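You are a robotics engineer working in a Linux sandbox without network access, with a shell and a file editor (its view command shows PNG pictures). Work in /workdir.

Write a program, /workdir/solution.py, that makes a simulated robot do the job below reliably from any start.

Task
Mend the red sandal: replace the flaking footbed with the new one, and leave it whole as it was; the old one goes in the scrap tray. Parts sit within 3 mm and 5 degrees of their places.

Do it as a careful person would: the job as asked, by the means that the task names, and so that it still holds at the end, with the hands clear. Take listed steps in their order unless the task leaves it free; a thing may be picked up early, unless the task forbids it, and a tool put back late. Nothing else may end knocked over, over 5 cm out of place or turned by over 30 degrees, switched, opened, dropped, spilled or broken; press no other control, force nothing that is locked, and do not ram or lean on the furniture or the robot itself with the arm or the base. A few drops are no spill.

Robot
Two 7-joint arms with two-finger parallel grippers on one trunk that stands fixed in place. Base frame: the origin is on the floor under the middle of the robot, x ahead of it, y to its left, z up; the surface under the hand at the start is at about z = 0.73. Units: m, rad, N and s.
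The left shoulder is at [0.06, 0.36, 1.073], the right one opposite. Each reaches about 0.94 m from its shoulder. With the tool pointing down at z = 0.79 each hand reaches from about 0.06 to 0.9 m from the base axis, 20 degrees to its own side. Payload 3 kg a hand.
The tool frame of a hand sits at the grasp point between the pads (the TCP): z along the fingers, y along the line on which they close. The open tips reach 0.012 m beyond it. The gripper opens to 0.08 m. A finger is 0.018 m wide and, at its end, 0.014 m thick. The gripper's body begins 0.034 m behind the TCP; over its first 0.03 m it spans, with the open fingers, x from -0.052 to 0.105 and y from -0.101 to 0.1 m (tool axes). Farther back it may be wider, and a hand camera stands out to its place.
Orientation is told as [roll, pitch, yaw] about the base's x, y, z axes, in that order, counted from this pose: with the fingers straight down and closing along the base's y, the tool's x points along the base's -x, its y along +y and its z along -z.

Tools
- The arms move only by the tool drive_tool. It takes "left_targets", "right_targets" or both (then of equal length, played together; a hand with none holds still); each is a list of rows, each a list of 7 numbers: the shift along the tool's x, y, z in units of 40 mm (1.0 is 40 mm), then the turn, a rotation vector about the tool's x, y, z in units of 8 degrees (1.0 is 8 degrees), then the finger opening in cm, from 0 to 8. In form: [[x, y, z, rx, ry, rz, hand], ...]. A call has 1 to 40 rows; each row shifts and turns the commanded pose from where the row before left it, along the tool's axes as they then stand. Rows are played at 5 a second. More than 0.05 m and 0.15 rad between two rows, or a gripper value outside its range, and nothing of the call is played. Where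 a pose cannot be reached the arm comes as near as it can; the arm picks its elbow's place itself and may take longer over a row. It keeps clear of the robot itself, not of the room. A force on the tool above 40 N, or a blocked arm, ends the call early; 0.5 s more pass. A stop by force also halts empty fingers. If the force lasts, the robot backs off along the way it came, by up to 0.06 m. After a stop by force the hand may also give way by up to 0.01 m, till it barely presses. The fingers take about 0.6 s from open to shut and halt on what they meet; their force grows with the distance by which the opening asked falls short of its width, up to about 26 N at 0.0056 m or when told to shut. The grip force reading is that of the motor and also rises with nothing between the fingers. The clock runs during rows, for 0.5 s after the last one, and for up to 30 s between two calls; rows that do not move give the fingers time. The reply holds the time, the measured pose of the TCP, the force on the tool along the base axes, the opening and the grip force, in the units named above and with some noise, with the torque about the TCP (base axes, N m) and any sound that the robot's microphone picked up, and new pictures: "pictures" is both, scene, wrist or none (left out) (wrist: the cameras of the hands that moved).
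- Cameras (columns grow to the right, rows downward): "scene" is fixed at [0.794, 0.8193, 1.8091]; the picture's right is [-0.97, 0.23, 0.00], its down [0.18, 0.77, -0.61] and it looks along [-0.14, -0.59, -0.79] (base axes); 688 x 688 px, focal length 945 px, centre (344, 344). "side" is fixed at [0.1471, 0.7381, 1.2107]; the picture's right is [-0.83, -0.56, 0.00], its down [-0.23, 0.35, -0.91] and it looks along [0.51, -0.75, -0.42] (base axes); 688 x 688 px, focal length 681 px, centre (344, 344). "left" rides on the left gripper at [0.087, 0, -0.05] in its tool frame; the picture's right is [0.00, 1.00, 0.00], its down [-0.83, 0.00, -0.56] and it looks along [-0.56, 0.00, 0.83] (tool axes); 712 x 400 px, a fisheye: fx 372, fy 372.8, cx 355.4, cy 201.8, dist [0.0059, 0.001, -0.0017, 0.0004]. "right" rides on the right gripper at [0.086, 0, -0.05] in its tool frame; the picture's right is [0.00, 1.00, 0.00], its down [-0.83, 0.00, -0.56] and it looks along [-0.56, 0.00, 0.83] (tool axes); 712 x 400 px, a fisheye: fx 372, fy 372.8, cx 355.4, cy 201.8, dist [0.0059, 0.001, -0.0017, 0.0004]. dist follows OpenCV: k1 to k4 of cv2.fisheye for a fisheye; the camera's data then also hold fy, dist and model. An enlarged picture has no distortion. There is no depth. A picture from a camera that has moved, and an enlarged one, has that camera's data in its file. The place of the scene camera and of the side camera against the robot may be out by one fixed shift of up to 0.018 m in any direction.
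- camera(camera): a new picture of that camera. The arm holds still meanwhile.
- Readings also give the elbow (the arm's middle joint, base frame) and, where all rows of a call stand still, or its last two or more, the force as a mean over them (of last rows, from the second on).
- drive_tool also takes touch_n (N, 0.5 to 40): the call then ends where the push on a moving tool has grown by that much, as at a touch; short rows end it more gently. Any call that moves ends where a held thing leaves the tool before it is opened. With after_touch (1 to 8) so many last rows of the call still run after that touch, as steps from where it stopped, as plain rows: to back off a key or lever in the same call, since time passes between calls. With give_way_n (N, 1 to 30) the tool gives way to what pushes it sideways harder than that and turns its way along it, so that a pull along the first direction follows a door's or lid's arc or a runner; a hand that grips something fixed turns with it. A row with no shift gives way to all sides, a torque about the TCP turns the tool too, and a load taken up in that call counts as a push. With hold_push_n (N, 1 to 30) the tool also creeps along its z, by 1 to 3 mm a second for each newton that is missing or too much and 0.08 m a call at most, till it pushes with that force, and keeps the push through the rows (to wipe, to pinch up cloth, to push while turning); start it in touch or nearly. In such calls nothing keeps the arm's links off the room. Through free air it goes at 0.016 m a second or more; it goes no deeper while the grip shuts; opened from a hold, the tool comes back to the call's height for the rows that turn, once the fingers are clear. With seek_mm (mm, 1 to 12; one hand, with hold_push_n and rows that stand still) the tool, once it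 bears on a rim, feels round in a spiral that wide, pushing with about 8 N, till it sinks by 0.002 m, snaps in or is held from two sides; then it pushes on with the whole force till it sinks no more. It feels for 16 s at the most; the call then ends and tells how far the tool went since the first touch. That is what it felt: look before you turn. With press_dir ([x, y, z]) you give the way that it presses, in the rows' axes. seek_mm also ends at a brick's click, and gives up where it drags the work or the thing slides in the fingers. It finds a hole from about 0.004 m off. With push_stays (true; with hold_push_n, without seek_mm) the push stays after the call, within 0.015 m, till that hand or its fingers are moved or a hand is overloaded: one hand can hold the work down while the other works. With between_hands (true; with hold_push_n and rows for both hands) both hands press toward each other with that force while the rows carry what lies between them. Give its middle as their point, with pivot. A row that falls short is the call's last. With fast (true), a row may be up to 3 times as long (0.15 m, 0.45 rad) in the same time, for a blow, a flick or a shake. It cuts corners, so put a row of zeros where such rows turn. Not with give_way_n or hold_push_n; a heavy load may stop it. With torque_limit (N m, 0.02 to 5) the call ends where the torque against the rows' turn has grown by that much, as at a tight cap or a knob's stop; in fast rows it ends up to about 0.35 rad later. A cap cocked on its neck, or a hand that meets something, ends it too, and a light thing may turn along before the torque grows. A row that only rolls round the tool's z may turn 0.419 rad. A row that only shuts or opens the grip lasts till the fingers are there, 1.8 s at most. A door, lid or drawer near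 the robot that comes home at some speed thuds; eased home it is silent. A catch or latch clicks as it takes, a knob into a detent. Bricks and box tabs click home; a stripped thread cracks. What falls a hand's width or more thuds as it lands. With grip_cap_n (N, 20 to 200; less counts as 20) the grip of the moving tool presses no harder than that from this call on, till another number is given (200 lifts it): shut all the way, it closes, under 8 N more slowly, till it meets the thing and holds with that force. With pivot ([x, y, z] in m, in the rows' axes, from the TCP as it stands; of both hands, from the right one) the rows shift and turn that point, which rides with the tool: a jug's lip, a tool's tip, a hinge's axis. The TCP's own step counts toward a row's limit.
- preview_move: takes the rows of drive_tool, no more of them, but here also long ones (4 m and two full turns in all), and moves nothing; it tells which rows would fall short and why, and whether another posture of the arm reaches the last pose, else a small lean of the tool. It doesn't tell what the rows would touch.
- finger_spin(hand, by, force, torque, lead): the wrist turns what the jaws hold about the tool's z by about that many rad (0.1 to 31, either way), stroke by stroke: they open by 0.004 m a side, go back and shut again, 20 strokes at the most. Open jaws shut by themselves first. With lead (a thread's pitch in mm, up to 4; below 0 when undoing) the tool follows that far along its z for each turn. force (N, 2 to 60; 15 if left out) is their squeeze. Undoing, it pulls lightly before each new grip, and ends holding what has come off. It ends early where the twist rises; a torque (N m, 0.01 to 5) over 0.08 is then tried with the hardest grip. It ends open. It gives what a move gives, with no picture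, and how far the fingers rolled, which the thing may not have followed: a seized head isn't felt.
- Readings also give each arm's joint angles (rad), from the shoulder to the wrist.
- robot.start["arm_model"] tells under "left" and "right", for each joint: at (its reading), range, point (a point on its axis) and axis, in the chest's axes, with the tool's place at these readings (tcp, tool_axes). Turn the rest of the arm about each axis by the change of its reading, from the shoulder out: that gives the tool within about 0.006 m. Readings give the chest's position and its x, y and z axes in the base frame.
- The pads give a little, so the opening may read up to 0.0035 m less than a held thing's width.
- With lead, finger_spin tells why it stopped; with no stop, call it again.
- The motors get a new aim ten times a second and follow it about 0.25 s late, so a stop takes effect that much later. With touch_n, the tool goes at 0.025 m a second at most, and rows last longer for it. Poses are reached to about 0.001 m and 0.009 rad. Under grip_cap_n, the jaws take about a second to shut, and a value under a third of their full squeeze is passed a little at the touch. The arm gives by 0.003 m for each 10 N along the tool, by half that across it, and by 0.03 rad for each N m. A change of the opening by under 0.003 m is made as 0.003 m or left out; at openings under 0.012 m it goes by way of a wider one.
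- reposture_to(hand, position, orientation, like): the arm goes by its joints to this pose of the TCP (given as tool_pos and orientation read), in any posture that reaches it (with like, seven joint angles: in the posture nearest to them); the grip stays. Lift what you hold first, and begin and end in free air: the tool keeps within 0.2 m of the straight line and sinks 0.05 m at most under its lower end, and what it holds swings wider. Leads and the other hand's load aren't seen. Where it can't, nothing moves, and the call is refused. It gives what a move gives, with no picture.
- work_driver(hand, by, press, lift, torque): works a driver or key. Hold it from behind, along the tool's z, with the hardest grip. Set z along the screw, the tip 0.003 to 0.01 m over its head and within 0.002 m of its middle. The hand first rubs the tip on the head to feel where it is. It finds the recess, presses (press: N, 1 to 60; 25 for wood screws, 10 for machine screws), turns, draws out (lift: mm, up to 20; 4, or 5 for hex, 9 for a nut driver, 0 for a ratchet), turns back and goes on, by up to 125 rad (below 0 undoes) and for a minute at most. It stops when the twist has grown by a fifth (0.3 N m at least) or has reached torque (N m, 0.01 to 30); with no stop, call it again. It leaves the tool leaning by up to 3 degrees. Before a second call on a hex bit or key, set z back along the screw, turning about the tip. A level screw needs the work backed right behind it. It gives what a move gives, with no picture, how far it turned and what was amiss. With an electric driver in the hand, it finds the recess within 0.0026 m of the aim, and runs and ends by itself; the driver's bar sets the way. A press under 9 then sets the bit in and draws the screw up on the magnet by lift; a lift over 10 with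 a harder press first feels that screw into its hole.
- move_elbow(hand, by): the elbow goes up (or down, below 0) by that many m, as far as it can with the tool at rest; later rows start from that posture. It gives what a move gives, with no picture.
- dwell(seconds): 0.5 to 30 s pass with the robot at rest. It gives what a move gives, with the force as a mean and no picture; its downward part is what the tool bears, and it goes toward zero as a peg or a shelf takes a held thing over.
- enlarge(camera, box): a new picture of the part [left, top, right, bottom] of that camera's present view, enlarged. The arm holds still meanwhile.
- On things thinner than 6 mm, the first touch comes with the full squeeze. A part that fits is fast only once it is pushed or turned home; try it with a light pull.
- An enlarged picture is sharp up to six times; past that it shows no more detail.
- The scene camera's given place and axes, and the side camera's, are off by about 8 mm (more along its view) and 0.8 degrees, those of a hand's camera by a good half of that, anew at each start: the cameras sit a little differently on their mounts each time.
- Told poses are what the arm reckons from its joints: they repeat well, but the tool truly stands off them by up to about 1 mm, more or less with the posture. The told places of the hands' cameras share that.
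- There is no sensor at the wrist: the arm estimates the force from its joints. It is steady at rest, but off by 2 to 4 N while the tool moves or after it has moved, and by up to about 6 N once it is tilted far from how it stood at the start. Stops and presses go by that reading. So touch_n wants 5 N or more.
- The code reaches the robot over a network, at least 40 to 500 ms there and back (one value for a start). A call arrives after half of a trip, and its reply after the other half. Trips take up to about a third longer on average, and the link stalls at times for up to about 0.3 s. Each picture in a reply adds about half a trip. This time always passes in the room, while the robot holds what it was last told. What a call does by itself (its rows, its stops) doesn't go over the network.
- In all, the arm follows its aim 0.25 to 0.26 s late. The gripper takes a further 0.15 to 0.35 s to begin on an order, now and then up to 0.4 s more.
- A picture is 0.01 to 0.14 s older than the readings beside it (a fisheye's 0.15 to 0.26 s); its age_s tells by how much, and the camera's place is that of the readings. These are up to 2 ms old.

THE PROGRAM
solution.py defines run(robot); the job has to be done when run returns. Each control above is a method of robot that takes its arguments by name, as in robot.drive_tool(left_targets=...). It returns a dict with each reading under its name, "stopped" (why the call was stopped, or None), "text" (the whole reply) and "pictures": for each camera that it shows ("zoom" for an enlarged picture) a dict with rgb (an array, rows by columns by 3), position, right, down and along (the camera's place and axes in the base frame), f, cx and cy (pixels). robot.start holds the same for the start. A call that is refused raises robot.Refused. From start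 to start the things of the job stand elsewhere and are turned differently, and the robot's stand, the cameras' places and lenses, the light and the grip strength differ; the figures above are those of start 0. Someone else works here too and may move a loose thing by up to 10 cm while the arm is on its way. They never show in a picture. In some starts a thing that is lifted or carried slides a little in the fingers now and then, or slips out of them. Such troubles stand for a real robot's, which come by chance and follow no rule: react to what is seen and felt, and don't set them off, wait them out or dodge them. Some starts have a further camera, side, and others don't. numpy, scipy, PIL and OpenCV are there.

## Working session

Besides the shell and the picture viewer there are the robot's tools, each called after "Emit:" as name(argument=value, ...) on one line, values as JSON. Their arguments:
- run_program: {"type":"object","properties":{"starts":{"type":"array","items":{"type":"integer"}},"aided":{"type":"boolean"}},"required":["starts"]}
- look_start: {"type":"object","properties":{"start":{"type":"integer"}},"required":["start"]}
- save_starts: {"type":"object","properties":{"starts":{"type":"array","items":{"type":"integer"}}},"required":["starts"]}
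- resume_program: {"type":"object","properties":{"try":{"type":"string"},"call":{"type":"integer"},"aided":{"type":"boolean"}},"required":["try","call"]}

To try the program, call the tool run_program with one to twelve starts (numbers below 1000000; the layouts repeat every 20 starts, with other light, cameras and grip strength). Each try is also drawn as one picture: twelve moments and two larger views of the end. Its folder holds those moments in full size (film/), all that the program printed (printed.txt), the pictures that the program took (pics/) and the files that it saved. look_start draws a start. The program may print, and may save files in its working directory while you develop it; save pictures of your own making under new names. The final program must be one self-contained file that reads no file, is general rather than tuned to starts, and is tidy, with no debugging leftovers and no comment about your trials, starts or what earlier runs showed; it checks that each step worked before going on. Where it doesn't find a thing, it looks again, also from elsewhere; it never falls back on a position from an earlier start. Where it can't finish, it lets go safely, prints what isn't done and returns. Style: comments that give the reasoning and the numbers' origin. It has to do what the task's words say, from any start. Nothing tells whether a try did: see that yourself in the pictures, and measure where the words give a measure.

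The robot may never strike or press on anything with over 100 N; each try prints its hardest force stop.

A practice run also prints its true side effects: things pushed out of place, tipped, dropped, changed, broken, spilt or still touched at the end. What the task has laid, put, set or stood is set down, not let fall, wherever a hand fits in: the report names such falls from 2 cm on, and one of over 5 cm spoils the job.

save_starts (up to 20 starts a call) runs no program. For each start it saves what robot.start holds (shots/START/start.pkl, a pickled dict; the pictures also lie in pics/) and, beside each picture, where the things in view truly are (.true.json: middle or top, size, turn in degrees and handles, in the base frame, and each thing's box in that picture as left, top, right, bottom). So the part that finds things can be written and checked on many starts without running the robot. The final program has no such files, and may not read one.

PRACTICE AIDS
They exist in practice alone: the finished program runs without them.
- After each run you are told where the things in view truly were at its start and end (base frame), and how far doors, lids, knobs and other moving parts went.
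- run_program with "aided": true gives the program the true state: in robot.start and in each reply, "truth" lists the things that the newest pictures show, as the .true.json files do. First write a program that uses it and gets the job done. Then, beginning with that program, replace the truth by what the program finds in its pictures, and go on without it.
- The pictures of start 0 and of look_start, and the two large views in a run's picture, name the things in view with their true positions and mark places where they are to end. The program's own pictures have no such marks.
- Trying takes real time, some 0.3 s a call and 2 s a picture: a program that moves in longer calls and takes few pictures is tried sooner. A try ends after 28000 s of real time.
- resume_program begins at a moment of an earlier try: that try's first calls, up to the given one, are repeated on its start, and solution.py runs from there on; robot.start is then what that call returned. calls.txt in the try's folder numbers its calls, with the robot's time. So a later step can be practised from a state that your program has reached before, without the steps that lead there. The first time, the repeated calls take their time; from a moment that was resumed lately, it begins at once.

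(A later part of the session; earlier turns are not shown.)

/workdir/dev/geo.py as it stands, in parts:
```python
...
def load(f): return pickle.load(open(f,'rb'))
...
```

```bash
cd /workdir; cat src/f_job*
```

```text
# ---------------------------------------------------------------------------------------------
# The job
# ---------------------------------------------------------------------------------------------

# From 70 mm back along the fingers, a gripping place lies in the middle of the hand's picture.
BACK = shift(z=-70 * MM)
# A mesh at its true pose has about half of its outline on edges, a misplaced one under a third.
SEEN = 0.3
# How far a thing that lies flat is sought around where it was: shifts, then turns.
FLAT = np.array([3 * MM, 3 * MM, 0.7 * MM, 0.15 * DEG, 0.15 * DEG, 2 * DEG])
FIRM = np.array([1 * MM, 0.7 * MM, 0.1 * MM, 0.7 * DEG, 1 * DEG, 1 * DEG])
SLID = np.array([3 * MM, 0.7 * MM, 4 * MM, 0.7 * DEG, 4 * DEG, 1 * DEG])
# Points across the top of the tray, which keep a leaning hand's camera from dipping into it.
TRAY_LID = level(np.mgrid[-0.15:0.151:0.015, -0.09:0.091:0.015].reshape(2, -1).T, 0.035)
NOTHING = np.zeros((0, 3))


class Job:
    def __init__(self, robot):
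        readings = dict(robot.start)
        self.hands = self.left, self.right = Hand(robot, readings, 'left'), Hand(robot, readings, 'right')
        self.scene = Scene()

    def other(self, hand):
        return self.right if hand is self.left else self.left

    # ----- getting about

    def is_clear(self, pose, cloud, opening, margin=1.5 * MM):
        """Whether a hand at a pose keeps off the table and off the points of a cloud."""
        boxes = hand_boxes(opening)
        return apply(pose, corners(boxes))[:, 2].min() > self.scene.height and clearance(boxes, pose, cloud) > margin

    def travel(self, hand, goal):
        """Go up, across and down, no higher than it takes to pass everything by 7 mm:
        what slips out of the fingers then has the least way to fall."""
        other = self.other(hand)
        shell = np.concatenate([np.linspace(*corners(box[None]).reshape(2, 4, 3), 8) for box in hand_boxes(other.opening)])
        cloud = np.vstack([self.scene.cloud(hand.load), apply(other.pose, shell.reshape(-1, 3))])
        boxes = hand_boxes(max(hand.opening, hand.gap))
        if hand.load:
            held = apply(hand.hold, hand.load.mesh.vertices)
            boxes = np.concatenate([boxes, [[held.min(0), held.max(0)]]])
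        start, margin = hand.pose, (7 if hand.load else 15) * MM
        for height in min(start[2, 3], goal[2, 3]) + 0.004 * np.arange(36) ** 1.3:
            A, B = (raised(T, max(height - T[2, 3], 0)) for T in (start, goal))
            if all(clearance(boxes, T, cloud) > margin for T in [A] + hand.path(A, B, 15 * MM)):
                return hand.move(A, B, goal)
        raise Setback(f'the {hand.name} hand finds no clear way')

    def rest(self, hand):
        """Take an idle hand up and to its own side."""
        home = shift(0.38, hand.side * 0.34, self.scene.height + 0.28) @ pointing(hand.easy_yaw)
        if distance(hand.pose, home) > 0.02:
            self.travel(hand, home)

    def visit(self, hand, pose):
        """Look from a pose if the hand can get there; otherwise there are no views."""
        self.rest(self.other(hand))
        if not (self.is_clear(pose, self.scene.cloud(), hand.opening, 0.02) and hand.can_reach([pose])):
            return []
        self.travel(hand, pose)
        return hand.look()

    # ----- seeing

    def survey(self):
        """Pictures of the whole table from 0.42 m. The hands stay above 1.03 m, over the
        leaflet, and apart; the places differ so that the fingers hide other spots each time."""
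        views = []
        for hand in self.hands:
            for x, y, elevation in ((0.82, 0.18, 70), (0.62, 0.32, 85), (0.40, 0.24, 85)):
                self.travel(hand, aimed([x, hand.side * y, self.scene.height], 0, elevation * DEG, 0.42))
                views += hand.look()
        return views

    def detect(self, thing, views, height, centre=(0.6, 0.0), reach=0.65):
        """Search pictures for a thing that lies at a height; note its pose if it is found."""
        pitch = np.clip(thing.mesh.radius / 8, 4 * MM, 15 * MM)
        places = np.mgrid[0.2:1.0:pitch, -0.7:0.7:pitch].reshape(2, -1).T
        places = level(places[np.linalg.norm(places - centre, axis=1) < reach], height)
        yaws = np.arange(0, 1 if thing.round else 360 / thing.symmetry, 10) * DEG
        spread = [pitch / 2, pitch / 2, 2 * MM, 0.1 * DEG, 0.1 * DEG, 4 * DEG * (not thing.round)]
        fits = [(*fit(thing.mesh, pose, views, spread), score)
                for score, pose in candidates(thing.mesh, views, np.eye(4), yaws, places, 3)]
        pose, support, _ = max(fits, key=lambda f: f[1] + 0.2 * f[2])
        if support < 0.25:
            raise Setback(f'{thing.name} is not to be seen')
        self.scene.put(thing, pose)

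    def look(self, hand, thing=None):
        """Views from where the hand is, with a closer one of a thing that is small."""
        if hand.load:
            self.scene.put(hand.load, hand.pose @ hand.hold)
        return hand.look(thing.mesh, thing.pose) if thing else hand.look()

    def track(self, thing, views):
        """Correct a thing's pose by new views; a seated part goes with the whole sandal."""
        thing = self.scene.sandal if thing in self.scene.seated else thing
        spread = FLAT * [1, 1, 1, 1, 1, not thing.round]
        pose, support = fit(thing.mesh, thing.pose, views, spread, others=self.scene.shapes(thing))
        if support < SEEN:
            raise Setback(f'{thing.name} is not where it was')
        self.scene.put(thing, pose)

    def get_bearings(self):
        """Find the things, learn how the cameras sit, and map the table."""
        scene, sandal = self.scene, self.scene.sandal
        views = self.survey()
        for hand in self.hands:
            own = [view for view in views if view.camera is hand.camera]
            hand.camera.learn_tint(own)
            calibrate(own)
        self.detect(sandal, views, scene.height)
        self.detect(scene.tray, views, scene.height)
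        self.detect(scene.new, views, scene.height + 16 * MM)
        scene.map_table(views)
        # Seen from opposite sides, an error in a camera's axes cannot pass for a shift.
        close = []
        for hand in self.hands:
            for yaw in (45, -45, -135):
                close += self.visit(hand, aimed(apply(sandal.pose, [0, 0, 0.02]), hand.side * yaw * DEG, 70 * DEG, 0.28))
        pose, support = calibrate(close, sandal.mesh, sandal.pose)
        if support < SEEN:
            raise Setback('the cameras do not agree on the sandal')
        scene.height = pose[2, 3]
        scene.put(sandal, shift(*pose[:3, 3]) @ turn(z=heading(pose)))
        self.track(scene.tray, views)
        self.track(scene.new, views)

    # ----- gripping

    def choose(self, part, targets, hands=None, avoid=NOTHING):
        """The first target, with the best hand and grip, for which the hand fits and reaches
        at both ends. At the target it also keeps off the points to avoid."""
        cloud = self.scene.cloud(part)
        grips = part.grips[:1] if part in self.scene.caps and part in self.scene.seated else part.grips
        usable = [(0.1 * rank + (not self.is_clear(part.pose @ grip, cloud, part.opening, 5 * MM)), grip)
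                  for rank, grip in enumerate(grips) if self.is_clear(part.pose @ grip, cloud, part.opening)]
        previews = 0
        for target in targets if usable else ():
            def cost(option):
                hand, rank, grip = option
                middle = (part.pose[1, 3] + target[1, 3]) / 2 - self.scene.sandal.pose[1, 3]
                twist = max(abs(hand.angles(T @ grip)[2] - hand.easy_yaw) for T in (part.pose, target))
                return rank + 2 * max(twist - 100 * DEG, 0) + 20 * max(-hand.side * middle, 0)

            for hand, _, grip in sorted(((hand, *option) for hand in hands or self.hands for option in usable), key=cost):
                if previews < 30 and self.is_clear(target @ grip, np.vstack([cloud, avoid]), part.opening):
                    previews += 1
                    self.rest(self.other(hand))
                    if hand.can_reach([part.pose @ grip @ BACK, part.pose @ grip, target @ grip]):
                        return hand, grip, target
        raise Setback(f'no grip on {part.name} serves')

    def take_hold(self, hand, part, grip):
        """Look at a part from above its grip, go down on it and shut the fingers."""
        hand.opening = part.opening
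        self.travel(hand, part.pose @ grip @ BACK)
        self.track(part, self.look(hand, None if part in self.scene.seated else part))
        pose = part.pose @ grip
        hand.move(pose @ shift(z=-55 * MM))
        if hand.creep(pose):
            raise Setback(f'something is in the way at {part.name}')
        hand.settle(pose, 0.8 * MM)
        hand.set_fingers(0)
        if abs(hand.gap - part.width) > 4 * MM:
            raise Setback(f'the fingers missed {part.name}')
        hand.load, hand.hold = part, inv(hand.pose) @ part.pose

    def check_grip(self, hand):
        part = hand.load
        if abs(hand.gap - part.width) > 5 * MM:
            hand.load = None
            raise Setback(f'{part.name} slipped out of the fingers')

    def hold_down(self, holder, cap):
        """Bear on the toe strap with shut fingertips, leaning away from the hand at the cap.
        The nearer to the cap, the less the sandal levers; the first spot leaves 12 mm between the hands."""
        x, y = (0, -6) if cap.seat[0, 3] > 0 else (-7, 8)
        holder.opening = 0
        for away in (0, 8, 16):
            spot = (self.scene.toe.pose @ shift(x * MM, holder.side * (away - y) * MM, 41 * MM)
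                    @ pointing(-holder.side * 90 * DEG, 35 * DEG) @ shift(-9 * MM, 0, -FINGERTIP))
            if holder.can_reach([spot @ BACK, spot]):
                self.travel(holder, spot @ BACK)
                holder.move(spot @ shift(z=-15 * MM))
                holder.move(raised(spot, 2 * MM), stride=4 * MM)
                if holder.press(9, 12 * MM) > 6:
                    return
                break
        raise Setback('the sandal cannot be held down')

    def lift(self, hand):
        """Draw the held part straight up, 2 mm past the posts' tips. A cap holds on with about
        10 N, more than the sandal weighs, so the other hand holds the sandal down meanwhile."""
        scene, part, holder = self.scene, hand.load, self.other(hand)
        fast = part in scene.caps and part in scene.seated
        if fast:
            self.hold_down(holder, part)
        hand.move(raised(hand.pose, 17 * MM), stride=2 * MM)
        scene.set_seated(part, False)
        if fast:
            holder.move(holder.pose @ BACK)
            self.rest(holder)
        self.check_grip(hand)

    def see_hold(self, hand, views):
        """Measure how the part sits in the fingers. It can slide between the pads and turn
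        about the line that joins them; in the other ways they keep it."""
        part = hand.load
        self.check_grip(hand)
        tool = views[0].tool
        firm, slid = (fit(part.mesh, tool @ hand.hold, views, spread, tool, self.scene.shapes(part)) for spread in (FIRM, SLID))
        pose, support = firm if firm[1] > 0.85 * slid[1] else slid
        if support < SEEN:
            raise Setback(f'{part.name} is not to be seen in the fingers')
        part.pose, hand.hold = pose, inv(tool) @ pose

    def let_go(self, hand):
        """Open, back off along the fingers and look at the part from there."""
        part = hand.load
        self.scene.put(part, hand.pose @ hand.hold)
        hand.load = None
        hand.set_fingers(part.opening)
        hand.move(hand.pose @ BACK, stride=15 * MM)
        return self.look(hand, part)

    # ----- moving parts

    def hover(self, hand, base, place):
        """Bring the held part over a place on the sandal or the tray, 7 mm higher than posts
        and rim, and measure both. A footbed hides what is under it, so it stops short first."""
        part = hand.load

        def over():
            return raised(base.pose @ place, 41 * MM - place[2, 3]) @ inv(hand.hold)

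        hides = part in (self.scene.old, self.scene.new)
        if hides:
            towards = np.sign(hand.pose[1, 3] - over()[1, 3])
            self.travel(hand, shift(y=towards * 0.11) @ over())
            views = self.look(hand)
            self.see_hold(hand, views)
            self.track(base, views)
        self.travel(hand, over())
        views = self.look(hand, part)
        self.see_hold(hand, views)
        if not hides:
            self.track(base, views)
        hand.move(over())
        hand.settle(over(), 0.35 * MM)

    def free_places(self, part):
        """Poses on bare table with 30 mm of room around the part, the nearest first. A strap
        is too tall to pass a footbed over, so it keeps off the lane between tray and new footbed."""
        scene = self.scene
        room = scene.room(part)
        places = level(np.mgrid[0.28:0.8:0.015, -0.6:0.6:0.015].reshape(2, -1).T, scene.height)
        places = places[room(places) > 30 * MM]
        cost = np.linalg.norm(places - part.pose[:3, 3], axis=1)
        if part in (scene.toe, scene.ankle):
            lane = np.linspace(scene.sandal.pose[:3, 3], [scene.tray.pose[:3, 3], scene.new.pose[:3, 3]], 30)
            cost += 4 * np.maximum(0.18 - cKDTree(lane.reshape(-1, 3)).query(places)[0], 0)
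        upright = turn(z=heading(part.pose))
        outline = apply(upright, part.mesh.cloud[::len(part.mesh.cloud) // 100 + 1])
        for place in places[np.argsort(cost)]:
            if room(outline + place).min() > 30 * MM:
                for yaw in (0, 90, -90) if part.round else (0,):
                    yield shift(*place) @ upright @ turn(z=yaw * DEG)

    def set_aside(self, part):
        """Take a part off the sandal and stand it on the table."""
        own = [self.left if part.seat[1, 3] > 0 else self.right] if part in self.scene.caps else None
        hand, grip, target = self.choose(part, self.free_places(part), own, apply(self.scene.tray.pose, TRAY_LID))
        self.take_hold(hand, part, grip)
        self.lift(hand)
        self.travel(hand, raised(target, 10 * MM) @ inv(hand.hold))
        self.see_hold(hand, self.look(hand, part))
        hand.creep(target @ inv(hand.hold))
        views = self.let_go(hand)
        part.pose = target
        self.track(part, views)

    def scrap(self, part):
        """Lay a footbed along the middle of the tray. The fingertips reach 3 mm below it,
        so it is let go 5 mm over the tray's floor, which is 4 mm thick."""
        tray = self.scene.tray
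        hand, grip, target = self.choose(part, [tray.pose @ shift(z=15 * MM) @ turn(z=yaw) for yaw in
                                                sorted((0, np.pi), key=lambda a: abs(wrap(heading(tray.pose) + a - heading(part.pose))))])
        place = inv(tray.pose) @ target
        self.take_hold(hand, part, grip)
        self.lift(hand)
        self.hover(hand, tray, place)
        if hand.creep(tray.pose @ place @ inv(hand.hold)):
            raise Setback(f'{part.name} does not go down into the tray')
        views = self.let_go(hand)
        part.pose = tray.pose @ raised(place, -11 * MM)
        self.track(part, views)

    def misfit(self, part):
        """How far a part is from its seat: a distance and an angle."""
        seat = self.scene.sandal.pose @ part.seat
        return distance(part.pose, seat), lean(inv(seat) @ part.pose) if part.round else angle(part.pose, seat)

    def put_on(self, part):
        """Lower a part onto its posts, or the pad into its hole; press a cap till it clicks."""
        scene, sandal = self.scene, self.scene.sandal
        turns = sorted(wrap(np.arange(part.symmetry) * 2 * np.pi / part.symmetry), key=abs) if part.round else [0]
        hand, grip, target = self.choose(part, [sandal.pose @ part.seat @ turn(z=a) for a in turns])
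        place = inv(sandal.pose) @ target
        self.take_hold(hand, part, grip)
        self.lift(hand)
        self.hover(hand, sandal, place)
        goal = sandal.pose @ place @ inv(hand.hold)
        if part in scene.caps:
            if hand.creep(raised(goal, 2.5 * MM)):
                raise Setback(f'{part.name} missed its post')
            force = hand.press(15, 10 * MM, until='snap')
            if not hand.heard('snap'):
                raise Setback(f'{part.name} did not click')
            hand.move(raised(hand.pose, force * 0.3 * MM))
        else:
            hand.creep(goal)
            self.see_hold(hand, self.look(hand, part))
            off, turned = self.misfit(part)
            if off > 2 * MM or turned > 3 * DEG:
                raise Setback(f'{part.name} does not go down on its seat')
        views = self.let_go(hand)
        scene.set_seated(part, True)
        self.track(part, views)
        spread = np.array([1 * MM, 1 * MM, 1.5 * MM, 1.5 * DEG, 1.5 * DEG, 1 * DEG * (not part.round)])
        part.pose, support = fit(part.mesh, part.pose, views, spread, others=scene.shapes(part))
        off, turned = self.misfit(part)
        if support < SEEN or off > 2 * MM or turned > 3 * DEG:
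            scene.set_seated(part, False)
            raise Setback(f'{part.name} does not sit right')
        scene.put(sandal, sandal.pose)

    # ----- sliding the sandal

    def rooms(self, room, stations):
        """The room around the sandal at stations (x, y, yaw)."""
        outline = self.scene.sandal.mesh.cloud[::25, :2] @ [1, 1j]
        points = outline * np.exp(1j * stations[..., 2:]) + stations[..., :1] + 1j * stations[..., 1:2]
        return room(np.stack([points.real, points.imag], -1)).min(-1)

    def workplace(self):
        """Toe away from the robot and near its middle, so that each hand has a side to itself."""
        stations = level(np.mgrid[0.44:0.7:0.01, -0.12:0.125:0.01].reshape(2, -1).T, 0)
        rooms = self.rooms(self.scene.room(self.scene.sandal), stations)
        x, y, _ = stations[np.argmax(np.minimum(rooms, 0.06) - 0.2 * np.hypot(stations[:, 0] - 0.5, stations[:, 1]))]
        return shift(x, y, self.scene.height)

    def route(self, goal):
        """Poses of the sandal on a way with one bend that keeps clear of everything."""
        pose = self.scene.sandal.pose
        start = np.array([*pose[:2, 3], heading(pose)])
        end = np.array([*goal[:2, 3], wrap(heading(goal), start[2])])
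        random = np.random.default_rng(0)
        bends = start + random.random((150, 3)) * (end - start) + random.normal(size=(150, 3)) * [0.04, 0.04, 0.1]
        ways = np.concatenate([np.linspace(start, bends, 15), np.linspace(bends, end, 15)]).swapaxes(0, 1)
        rooms = self.rooms(self.scene.room(self.scene.sandal), ways)
        lengths = np.linalg.norm(np.diff(ways, axis=1) * [1, 1, 0.1], axis=2).sum(1)
        best = np.argmin(50 * (np.maximum(0.03 - rooms, 0) ** 2).sum(1) + 0.2 * lengths)
        if rooms[best].min() < min(8 * MM, rooms[best, 0] - MM):
            raise Setback('there is no clear way for the sandal')
        return [shift(x, y, pose[2, 3]) @ turn(z=yaw) for x, y, yaw in ways[best]]

    def slide(self, goal):
        """Guide the sandal over the table by its toe strap, without lifting it."""
        sandal = self.scene.sandal
        hand, grip, _ = self.choose(sandal, [goal])
        self.take_hold(hand, sandal, grip)
        stages = [hand.pose] + [T @ inv(hand.hold) for T in self.route(goal)]
        hand.follow([T for A, B in zip(stages, stages[1:]) for T in hand.path(A, B, 12 * MM)])
        self.track(sandal, self.let_go(hand))

    # ----- the whole

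    def insist(self, action, *things):
        action(*things)

    def mend(self):
        scene = self.scene
        self.insist(self.get_bearings)
        home = scene.sandal.pose
        self.insist(self.slide, self.workplace())
        for part in scene.caps + [scene.ankle, scene.toe, scene.pad]:
            self.insist(self.set_aside, part)
        self.insist(self.scrap, scene.old)
        for part in [scene.new, scene.pad, scene.toe, scene.ankle] + scene.caps[::-1]:
            self.insist(self.put_on, part)
        self.insist(self.slide, home)
        for hand in self.hands:
            self.rest(hand)


def run(robot):
    try:
        Job(robot).mend()
    except Setback as setback:
        print('Not done:', setback)
```

```bash
cd /workdir; cat dev/spy.py; cat dev/show.py; cat dev/lib.py; nproc; free -g
```

```text
# ======== development only ========
import pickle, os, time as _time, sys as _sys
_S = dict(n=0, truth=[], log=open('spy.txt', 'w'), job=None, calls=0, t0=_time.time(), last={})
def _log(*a):
    print('[%d %.0fs]' % (_S['calls'], _S['job'].left.readings['clock'] if _S['job'] else 0), *a, file=_S['log'], flush=True)
class _Robot:
    def __init__(s, r): s.r = r; s.start = r.start; s.Refused = r.Refused; s.note(r.start)
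    def note(s, rep):
        tr = [t for t in rep.get('truth') or [] if 'centre' in t]
        if tr: _S['truth'] = tr
        if 'right_elbow' in rep: _S['elb'] = [min(_S.get('elb', [0, 0])[0], rep['right_elbow'][1]), max(_S.get('elb', [0, 0])[1], rep['left_elbow'][1])]
        for t in tr:
            if t['name'] in ('scrap tray', 'leaflet'):
                o = _S['last'].get(t['name']); _S['last'][t['name']] = t['centre']
                if o and np.linalg.norm(np.subtract(o, t['centre'])) > 0.0015: _log('   ## moved', t['name'], o, t['centre'])
    def __getattr__(s, k):
        def f(**kw):
            t = _time.time(); rep = getattr(s.r, k)(**kw); q = _S.setdefault('T', {}).setdefault(k, [0, 0]); q[0] += 1; q[1] += _time.time() - t; _S['calls'] += 1; s.note(rep)
            if k == 'drive_tool':
                ex = [l[:260] for l in rep['text'].split('\n') if not l.startswith(('left_', 'right_', 'chest', 'clock', 'stops so', 'left joints', 'right joints'))]
                if ex: _log('   ', ex)
            if k == 'preview_move' and 'every row' not in rep['text']: _log('    preview:', rep['text'][:150].replace('\n', ' '))
            return rep
        return f
_NAMES = {'the sandal': 'red sandal sole', 'the scrap tray': 'scrap tray', 'the old footbed': 'flaking footbed', 'the new footbed': 'new footbed', 'the heel pad': 'heel pad', 'the toe strap': 'toe strap', 'the ankle strap': 'ankle strap'}
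def _name(mesh):
    sc = _S['job'].scene
    for t in sc.parts + [sc.tray]:
        if t.mesh is mesh: return _NAMES.get(t.name, 'brass cap')
    return 'red sandal sole'
_CEN = {'red sandal sole': 17, 'scrap tray': 15, 'flaking footbed': 2.5, 'new footbed': 2.5, 'heel pad': 7.5, 'toe strap': 20.5, 'ankle strap': 32, 'brass cap': 6}
def _err(name, T):
    c = apply(T, [0, 0, _CEN[name] * MM]); ts = [t for t in _S['truth'] if t['name'] == name]
    if not ts: return 'no truth'
    t = min(ts, key=lambda t: np.linalg.norm(c - t['centre']))
    return 'err %s yaw %.0f/%.0f tilt %.0f/%.0f' % (np.round((c - t['centre']) * 1000, 1), heading(T) / DEG, t['yaw'], lean(T) / DEG, t['tilt'])
_fit = fit
def fit(mesh, pose, views, spread, frame=None, others=(), **kw):
    T, sup = _fit(mesh, pose, views, spread, frame, others, **kw); name = _name(mesh); _S['n'] += 1
    d = inv(frame if frame is not None else shift(*pose[:3, 3]))
    rv = Rotation.from_matrix((d @ T @ inv(pose) @ inv(d))[:3, :3]).as_rotvec() / DEG
    _log('  fit %d %s %s sup %.2f moved %s %s %s' % (_S['n'], _sys._getframe(1).f_code.co_name, name, sup, np.round(((d @ T)[:3, 3] - (d @ pose)[:3, 3]) * 1000, 1), np.round(rv, 1), _err(name, T)))
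    ids = []
    for v in views:
        if not hasattr(v, 'id'):
            v.id = _S['v'] = _S.get('v', 0) + 1
            pickle.dump(dict(lens=v.lens, place=v.tool[:3, 3], gap=v.gap, truth=_S['truth']), open('view%d.pkl' % v.id, 'wb'))
        ids.append((v.id, v.camera.mount, v.camera.tint))
    sc = _S['job'].scene
    def key(m):
        for i, t in enumerate(sc.parts + [sc.tray]):
            if t.mesh is m: return i
        for parts, a in sc._assemblies.items():
            if a is m: return tuple(sc.parts.index(p) for p in parts)
    pickle.dump(dict(mesh=key(mesh), pose=pose, views=ids, spread=spread, frame=frame, others=[(key(m), P) for m, P in others], T=T, sup=sup, name=name, by=_sys._getframe(1).f_code.co_name), open('fit%d.pkl' % _S['n'], 'wb'))
    return T, sup
_cal = calibrate
def calibrate(views, mesh=None, pose=None):
    r = _cal(views, mesh, pose)
    _log('  calibrate %d views sup %.2f' % (len(views), r[1]), _err('red sandal sole', r[0]) if mesh else '', [np.round((c.mount - MOUNT)[:3, 3] * 1000, 1) for c in {v.camera for v in views}])
    return r
def _wrap(cls, k, post=None):
    f = getattr(cls, k)
    def g(self, *a, **kw):
        d = [getattr(x, 'name', None) for x in a]
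        if cls is Job: _log(k, [x for x in d if x], 'real %.0f' % (_time.time() - _S['t0']))
        try: r = f(self, *a, **kw)
        except Setback as e:
            _log('  !!', k, e); _log('     gaps', [round(h.gap * 1000, 1) for h in _S['job'].hands], [np.round(h.pose[:3, 3], 3) for h in _S['job'].hands]); raise
        if post: post(self, a, r)
        return r
    setattr(cls, k, g)
for _k in ('get_bearings', 'set_aside', 'scrap', 'put_on', 'slide', 'recover', 'find', 'press_home', 'stand_up'):
    if hasattr(Job, _k): _wrap(Job, _k)
_wrap(Hand, 'press', lambda h, a, r: _log('  press', h.name, 'F %.1f' % r, np.round(h.pose[:3, 3], 4)))
_wrap(Hand, 'creep', lambda h, a, r: _log('  creep', h.name, 'stopped' if r else '', 'at', np.round(h.pose[:3, 3], 3), np.round(h.angles(h.pose) / DEG), 'off', np.round((h.pose - a[0])[:3, 3] * 1000, 1), 'F %.1f' % h.bearing))
_wrap(Hand, 'set_fingers', lambda h, a, r: a[0] or _log('  shut', h.name, 'gap %.1f' % (h.gap * 1000), 'gf', h.readings[h.name + '_gripper_force']))
_wrap(Hand, 'settle', lambda h, a, r: a[1] < 0.0005 and _log('  settle off', np.round((h.pose - a[0])[:3, 3] * 1000, 1), '%.2f deg' % (angle(h.pose, a[0]) / DEG)))
_init = Job.__init__
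def _i(self, robot): _init(self, robot); _S['job'] = self
Job.__init__ = _i
_run = run
def run(robot):
    r = _Robot(robot); _run(r)
    for c in ('scene', 'left', 'right'): r.camera(camera=c)
    _log('end real %.0f cpu %.0f' % (_time.time() - _S['t0'], _time.process_time()), {k: (v[0], round(v[1])) for k, v in _S['T'].items()}, 'elbows', _S['elb'])
exec(open('/workdir/dev/lib.py').read())
_SC=Scene()
def meshof(k):
    if isinstance(k,tuple):
        _SC.seated=[_SC.parts[i] for i in k]; return _SC.assembly()
    return (_SC.parts+[_SC.tray])[k].mesh
def loadfit(run,n):
    d='/workdir/runs/'+run; f=pickle.load(open(f'{d}/fit{n}.pkl','rb')); vs=[]
    for i,mount,tint in f['views']:
        v=pickle.load(open(f'{d}/view{i}.pkl','rb')); c=Camera(); c.mount=mount; c.tint=tint
        vs.append(View(v['lens'],c,v['place'],v['gap'])); vs[-1].truth=v['truth']
    f['views']=vs; f['mesh']=meshof(f['mesh']); f['others']=[(meshof(k),T) for k,T in f['others']]
    return f
def picture(f,T=None,k=-1):
    v=f['views'][k]; T=f['T'] if T is None else T; sc=1.0 if v.rgb.shape[0]>500 else 2
    im=cv2.resize(v.rgb.astype(np.uint8),None,fx=sc,fy=sc,interpolation=cv2.INTER_CUBIC)
    p=Probes(v,f['mesh'],inv(v.pose)@T,triangles_in(v,f['others']),most=3000)
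    if len(p.uv):
        pl,stn=p.read(0.001); ok=(stn*np.exp(-0.5*(pl/(1.5*np.hypot(0.7*p.metres,0.00025))[:,None])**2)).max(1)
        for (a,b),q in zip(p.uv,ok): cv2.circle(im,(int(((a+.5)*sc-.5)*16),int(((b+.5)*sc-.5)*16)),24,(0,255,255) if q>0.3 else (255,0,255),-1,cv2.LINE_AA,4)
    cv2.putText(im,'%s %.2f'%(f['by'],f['sup']),(5,25),0,0.9,(255,255,0),2)
    return cv2.resize(im,(int(im.shape[1]*450/im.shape[0]),450),interpolation=cv2.INTER_AREA)
def rows(ims,W=1700):
    out=[];cur=[]
    for im in ims+[None]:
        if im is None or sum(i.shape[1] for i in cur)+im.shape[1]>W:
            r=np.hstack(cur); out.append(r); cur=[]
        cur.append(im)
    w=max(r.shape[1] for r in out)
    Image.fromarray(np.vstack([np.pad(r,((0,0),(0,w-r.shape[1]),(0,0))) for r in out])).save('/tmp/m.png')
if __name__=='__main__':
    ims=[]; run=None
    for a in sys.argv[1:]:
        if '_start' in a: run=a; continue
        n,*k=a.split(':'); ims.append(picture(loadfit(run,int(n)),k=int(k[0]) if k else -1))
    rows(ims)
import sys,pickle,glob,json,time
from PIL import Image
for _f in sorted(glob.glob('/workdir/src/[a-e]_*.py')): exec(compile(open(_f).read(),_f,'exec'))
NOC=np.zeros((0,3,3))
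_s=open('/workdir/dev/models0.py').read(); exec(_s[_s.index('def draw('):_s.index('def fitpose')])
def things(s):
    tr={}
    for f in glob.glob(f'/workdir/shots/{s}/pics/*.true.json'):
        for t in json.load(open(f))['things']:
            if 'centre' in t: tr[t['name']]=t
    return tr
def whole():
    return Mesh(sole_solids()+[moved(s,z=19) for s in footbed_solids(BROWN)]+[moved(lathe(PAD_PROFILE,BLUE,n=32),-90,0,19)]+[moved(s,55,0,24) for s in toe_strap_solids()]+[moved(s,-78,0,24) for s in ankle_strap_solids()]+[moved(lathe(CAP_PROFILE,BRASS,n=20),x,y,27) for x,y in POSTS],2.5)
def survey(s):
    cams={'left':Camera(),'right':Camera()}
    vs=[View(c,cams[n],T[:3,3],g) for n,c,T,g in pickle.load(open(f'/workdir/runs/010_start{s}/survey.pkl','rb'))]
    for c in cams.values(): c.learn_tint([v for v in vs if v.camera is c])
    return vs
2
               total        used        free      shared  buff/cache   available
Mem:               3           0           3           0           0           3
Swap:              0           0           0
```

```bash
cd /workdir; ls runs/014_start22 | head -30; head -60 runs/014_start22/calls.txt; head -c 5000 runs/014_start22/spy.txt; python3 -c "
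import pickle
s=pickle.load(open('shots/0/start.pkl','rb'))
print(s.keys()); import pprint; pprint.pprint(s['arm_model']); print(s['text'])"
```

```text
calls.txt
film
film.png
fit1.pkl
fit10.pkl
fit100.pkl
fit101.pkl
fit102.pkl
fit103.pkl
fit104.pkl
fit105.pkl
fit106.pkl
fit107.pkl
fit108.pkl
fit11.pkl
fit12.pkl
fit13.pkl
fit14.pkl
fit15.pkl
fit16.pkl
fit17.pkl
fit18.pkl
fit19.pkl
fit2.pkl
fit20.pkl
fit21.pkl
fit22.pkl
fit23.pkl
fit24.pkl
fit25.pkl
1 2.8 s drive_tool
2 3.2 s camera
3 5.6 s drive_tool
4 6.0 s camera
5 8.6 s drive_tool
6 9.0 s camera
7 11.1 s drive_tool
8 11.5 s camera
9 13.8 s drive_tool
10 14.2 s camera
11 16.8 s drive_tool
12 17.2 s camera
13 41.0 s drive_tool
14 41.4 s preview_move
15 44.2 s drive_tool
16 44.6 s camera
17 45.2 s preview_move
18 48.7 s drive_tool
19 49.1 s camera
20 49.7 s preview_move
21 53.3 s drive_tool
22 53.7 s camera
23 57.5 s drive_tool
24 57.9 s preview_move
25 62.2 s drive_tool
26 62.7 s camera
27 63.4 s preview_move
28 67.0 s drive_tool
29 67.4 s camera
30 68.0 s preview_move
31 71.6 s drive_tool
32 72.0 s camera
33 75.0 s preview_move
34 80.7 s drive_tool
35 81.1 s camera
36 82.8 s drive_tool
37 87.6 s drive_tool
38 89.6 s drive_tool
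39 98.4 s drive_tool
40 99.9 s drive_tool
41 102.0 s drive_tool
42 102.5 s camera
43 106.1 s drive_tool
44 106.5 s preview_move
45 109.4 s drive_tool
46 109.9 s camera
47 111.6 s drive_tool
48 116.4 s drive_tool
49 117.7 s drive_tool
50 118.1 s preview_move
51 121.1 s drive_tool
52 122.6 s drive_tool
53 124.6 s drive_tool
54 125.9 s drive_tool
55 127.2 s drive_tool
56 128.5 s drive_tool
57 129.9 s drive_tool
58 131.2 s drive_tool
59 134.1 s drive_tool
60 135.7 s drive_tool
[0 0s] get_bearings [] real 0
[12 17s]   calibrate 3 views sup 0.76  [array([-1.1,  0.7, -0.5])]
[12 17s]   calibrate 3 views sup 0.65  [array([ 4.7, -2.2, -8.6])]
[12 17s]   fit 1 detect red sandal sole sup 0.52 moved [-4.6 11.2 -0.3] [-0.2  0.1 -1. ] err [ 1.4  0.3 -0.3] yaw -121/-121 tilt 0/0
[12 17s]   fit 2 detect red sandal sole sup 0.21 moved [ 6.2 -4.2 -0.4] [ 0.   0.1 -1.3] err [12.2 -0.2 -0.4] yaw 59/-121 tilt 0/0
[12 17s]   fit 3 detect red sandal sole sup 0.32 moved [-6.7  5.3 -2.7] [-0.   0.1 -9.9] err [ 59.3 234.3  -2.7] yaw 0/-121 tilt 0/0
[12 17s]   fit 4 detect scrap tray sup 0.53 moved [-8.3  5.1 -1.1] [-0.   0.1  1.8] err [ 0.8  0.1 -1.1] yaw 12/-78 tilt 0/0
[12 17s]   fit 5 detect scrap tray sup 0.24 moved [-6.6  8.3 -1. ] [ 0.2  0.4 16.2] err [ 2.5  3.3 -1. ] yaw -174/-78 tilt 0/0
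[12 17s]   fit 6 detect scrap tray sup 0.12 moved [ -3.5 -10.3   0.5] [-0.  -0.1 -5.4] err [ 5.5 14.7  0.5] yaw 35/-78 tilt 0/0
[12 17s]   fit 7 detect new footbed sup 0.66 moved [-6.8  5.4  0. ] [0.1 0.1 0. ] err [1.2 0.4 0.5] yaw 0/0 tilt 0/0
[12 17s]   fit 8 detect new footbed sup 0.18 moved [ 4.3  1.9 -0.4] [-0.1 -0.2 -0.5] err [-17.7  -3.1   0.1] yaw 159/0 tilt 0/0
[12 17s]   fit 9 detect new footbed sup 0.34 moved [-4.6 -3.1  4.2] [ 0.2 -0.1 -1. ] err [ -56.6 -233.2    4.7] yaw -121/0 tilt 0/0
[32 72s]   calibrate 6 views sup 0.60 err [0.7 0.9 1. ] yaw -121/-121 tilt 0/0 [array([-1.2,  0.7, -0.9]), array([ 4.8, -2.7, -8.4])]
[32 72s]   fit 10 track scrap tray sup 0.53 moved [ 0.3  1.  -0.1] [-0. -0. -0.] err [ 1.1  1.1 -1.2] yaw 12/-78 tilt 0/0
[32 72s]   fit 11 track new footbed sup 0.67 moved [-1.4  0.3  1.3] [-0.   0.1  0. ] err [-0.2  0.7  1.8] yaw 0/0 tilt 0/0
[32 72s] slide [] real 142
[35 81s]   fit 12 track red sandal sole sup 0.58 moved [-0.1 -0.4 -0.1] [-0.   0.1  0.1] err [0.7 0.5 0.9] yaw -121/-121 tilt 0/0
[37 88s]   creep right  at [0.587 0.06  0.796] [ -0.  -0. -31.] off [ 0.2  0.3 -0.1] F 0.9
[38 90s]   shut right gap 37.2 gf 32.4
[42 102s]   fit 13 track red sandal sole sup 0.54 moved [-0.1  1.6 -0.4] [-0.1 -0.3 -0.9] err [0.3 0.7 1.1] yaw -1/-1 tilt 0/0
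[42 102s] set_aside ['the left rear cap'] real 225
[46 109s]   fit 14 track red sandal sole sup 0.58 moved [ 0.2  0.1 -0.4] [ 0.2 -0.2 -0.2] err [0.5 0.7 0.6] yaw -1/-1 tilt 0/0
[48 116s]   creep left  at [0.44  0.056 0.773] [  0. -18. -91.] off [-0.3  0.2 -0.4] F 0.3
[49 118s]   shut left gap 12.9 gf 31.8
[58 131s]   press right F 10.3 [0.5482 0.0086 0.8101]
[59 131s]     ['heard: pop']
[64 142s]   fit 15 <genexpr> brass cap sup 0.61 moved [-1.1 -0.  -0. ] [ 0.   0.5 -0. ] err [ 0.1 -0.1  0.2] yaw -91/-1 tilt 0/0
[64 142s]   fit 16 <genexpr> brass cap sup 0.66 moved [-2.  -0.   1.1] [ 0.   3.9 -0. ] err [ 0.1 -1.6 -0.6] yaw -91/-1 tilt 4/0
[65 146s]   creep left  at [0.475 0.094 0.746] [  0. -19. -91.] off [ 0.4 -0.1  0.1] F 1.9
[69 149s]   fit 17 track brass cap sup 0.69 moved [ 0.3  0.6 -0.3] [ 0.  0. -0.] err [0.3 0.6 0.6] yaw -91/-1 tilt 0/0
[69 149s] set_aside ['the left front cap'] real 361
[72 153s]   fit 18 track red sandal sole sup 0.58 moved [-0.2  0.7 -0.1] [ 0.2 -0.1  0.2] err [0.3 1.4 0.6] yaw -1/-1 tilt 0/0
[74 160s]   creep left  at [0.555 0.062 0.774] [  0. -18. -91.] off [-0.2 -0.4  0.3] F -0.2
[75 162s]   shut left gap 12.7 gf 31.9
[84 175s]   press right F 10.5 [ 0.5542 -0.0037  0.8104]
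[85 175s]     ['heard: pop']
[90 185s]   fit 19 <genexpr> brass cap sup 0.60 moved [-0.8 -0.  -0. ] [ 0.1  0.3 -0. ] err [0.4 0.6 1.5] yaw -92/-2 tilt 0/0
[90 185s]   fit 20 <genexpr> brass cap sup 0.65 moved [-2.1 -0.1  1.5] [ 0.   4.3 -0. ] err [ 0.3 -1.4  0.4] yaw -92/-2 tilt 4/0
[91 189s]   creep left  at [0.565 0.108 0.747] [ -0. -18. -91.] off [-0.4 -0.5  0.2] F 0.1
[95 193s]   fit 21 track brass cap sup 0.75 moved [-0.3 -0.7 -0.4] [0. 0. 0.] err [0.7 0.3 0.6] yaw -91/-1 tilt 0/0
[95 193s] set_aside ['the right rear cap'] real 490
[99 200s]   fit 22 track red sandal sole sup 0.54 moved [-0.2 -1.2  0.4] [-0.   0.2 -0.1] err [0.1 0.2 0.9] yaw -1/-1 tilt 0/0
[101 207s]   creep right  at [ 0.439 -0.05   0.774] [ -0. -18.  89.] off [ 0.5 -0.1 -0.1] F 1.2
[102 209s]   shut right gap 12.9 gf 31.8
[112 224s]   press left F 9.0 [ 0.5472 -0.0082  0.8102]
[113 224s]     ['heard: pop']
[118 235s]   fit 23 <genexpr> brass cap sup 0.60 moved [-0.4 -0.5 -0. ] [-0.1 -0.2  0.1] err [-0.4  0.1  0.3] yaw 89/-1 tilt 0/0
[118 235s]   fit 24 <genexpr> brass cap sup 0.60 moved [-0.4 -0.5 -0.1] [-0.1 -0.6  0.1] err [-0.4  0.   0.3] yaw 89/-1 tilt 1/0
[119 239s]   creep right  at [ 0.401 -0.078  0.747] [ -0. -17.  89.] off [0.8 0.5 0.6] F -0.1
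[123 242s]   fit 25 track brass cap sup 0.64 moved [ 0.5  0.  -0.3] [-0.  0.  0.] err [-0.5  0.   0.7] yaw 89/-1 tilt 0/0
[123 242s] set_aside ['the right front cap'] real 651
[126 246s]   fit 26 track red sandal sole sup 0.53 moved [ 1.  -0.1  0.1] [-0.  -0.1 -0.1] err [1.1 0.1 1.1] yaw -1/-1 tilt 0/0
[128 253s]   creep right  at [ 0.554 -0.061  0.774] [  0. -18.  89.] off [-0.2 -0.  -0.5] F 0.6
[129 255s]   shut dict_keys(['stopped', 'text', 'clock', 'left_tool_pos', 'left_orientation', 'left_ft_force', 'left_moment', 'left_finger_gap', 'left_gripper_force', 'left_joint angles', 'left_elbow', 'right_tool_pos', 'right_orientation', 'right_ft_force', 'right_moment', 'right_finger_gap', 'right_gripper_force', 'right_joint angles', 'right_elbow', 'chest position', 'chest axes', 'pictures', 'arm_model'])
{'left': {'at': [-0.00541,
                 -0.21834,
                 0.07173,
                 2.38395,
                 0.01833,
                 0.97564,
                 0.05515],
          'axis': [[0.0, 0.0, -1.0],
                   [-0.0054, 1.0, 0.0],
                   [0.2166, 0.0012, -0.9763],
                   [0.0646, 0.9978, 0.0155],
                   [-0.8268, 0.0448, 0.5607],
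                   [0.0544, 0.9985, 0.0004],
                   [0.0001, -0.0004, 1.0]],
          'point': [[0.06, 0.36, 0.0],
                    [0.06, 0.36, 0.0],
                    [-0.0084, 0.3596, 0.3085],
                    [0.0719, 0.3541, 0.3263],
                    [0.4355, 0.3329, 0.1793],
                    [0.4355, 0.3329, 0.1793],
                    [0.5234, 0.3281, 0.0723]],
          'range': [[-2.86234, 2.86234],
                    [-1.72788, 1.72788],
                    [-2.86234, 2.86234],
                    [0.10472, 3.03687],
                    [-2.86234, 2.86234],
                    [-0.57596, 3.12414],
                    [-3.64774, 2.07694]],
          'slides': [False, False, False, False, False, False, False],
          'tcp': [0.5234, 0.3282, -0.0277],
          'tool_axes': [[-1.0, -0.0007, 0.0001],
                        [-0.0007, 1.0, 0.0004],
                        [-0.0001, 0.0004, -1.0]]},
 'right': {'at': [0.27227,
                  0.02199,
                  0.08727,
                  2.28865,
                  -0.00262,
                  0.83078,
                  0.36128],
           'axis': [[0.0, 0.0, 1.0],
                    [-0.2689, 0.9632, 0.0],
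                    [0.0212, 0.0059, 0.9998],
                    [-0.3519, 0.936, 0.0019],
                    [0.6909, 0.2611, -0.6742],
                    [-0.3535, 0.9354, 0.0],
                    [0.0001, 0.0, -1.0]],
           'point': [[0.06, -0.36, 0.0],
                     [0.06, -0.36, 0.0],
                     [0.0667, -0.3581, 0.3159],
                     [0.1439, -0.3291, 0.3141],
                     [0.4613, -0.2094, 0.1162],
                     [0.4613, -0.2094, 0.1162],
                     [0.5436, -0.1783, 0.0092]],
           'range': [[-2.86234, 2.86234],
                     [-1.72788, 1.72788],
                     [-2.86234, 2.86234],
                     [0.10472, 3.03687],
                     [-2.86234, 2.86234],
                     [-0.57596, 3.12414],
                     [-3.64774, 2.07694]],
           'slides': [False, False, False, False, False, False, False],
           'tcp': [0.5436, -0.1783, -0.0908],
           'tool_axes': [[-1.0, -0.0001, -0.0001],
                         [-0.0001, 1.0, 0.0],
                         [0.0001, 0.0, -1.0]]}}
clock: 0.0
left_tool_pos: [0.5235, 0.3281, 1.0453]
left_orientation: [0.0, 0.0, 0.0]
left_ft_force: [0.0, 0.0, 0.0]
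left_moment: [0.0, 0.0, 0.0]
left_finger_gap: 0.0799
left_gripper_force: 0.1
left_joint angles: [-0.005, -0.218, 0.072, 2.384, 0.017, 0.976, 0.056]
left_elbow: [0.0721, 0.3541, 1.3992]
right_tool_pos: [0.5436, -0.1784, 0.9821]
right_orientation: [0.0, 0.0, 0.0]
right_ft_force: [0.0, 0.0, 0.0]
right_moment: [0.0, 0.0, 0.0]
right_finger_gap: 0.0799
right_gripper_force: 0.1
right_joint angles: [0.272, 0.023, 0.087, 2.288, -0.002, 0.831, 0.361]
right_elbow: [0.1441, -0.329, 1.387]
chest position: [0.0, -0.0001, 1.0729]
chest axes: [[1.0, 0.0, 0.0], [0.0, 1.0, 0.0], [0.0, 0.0, 1.0]]
```

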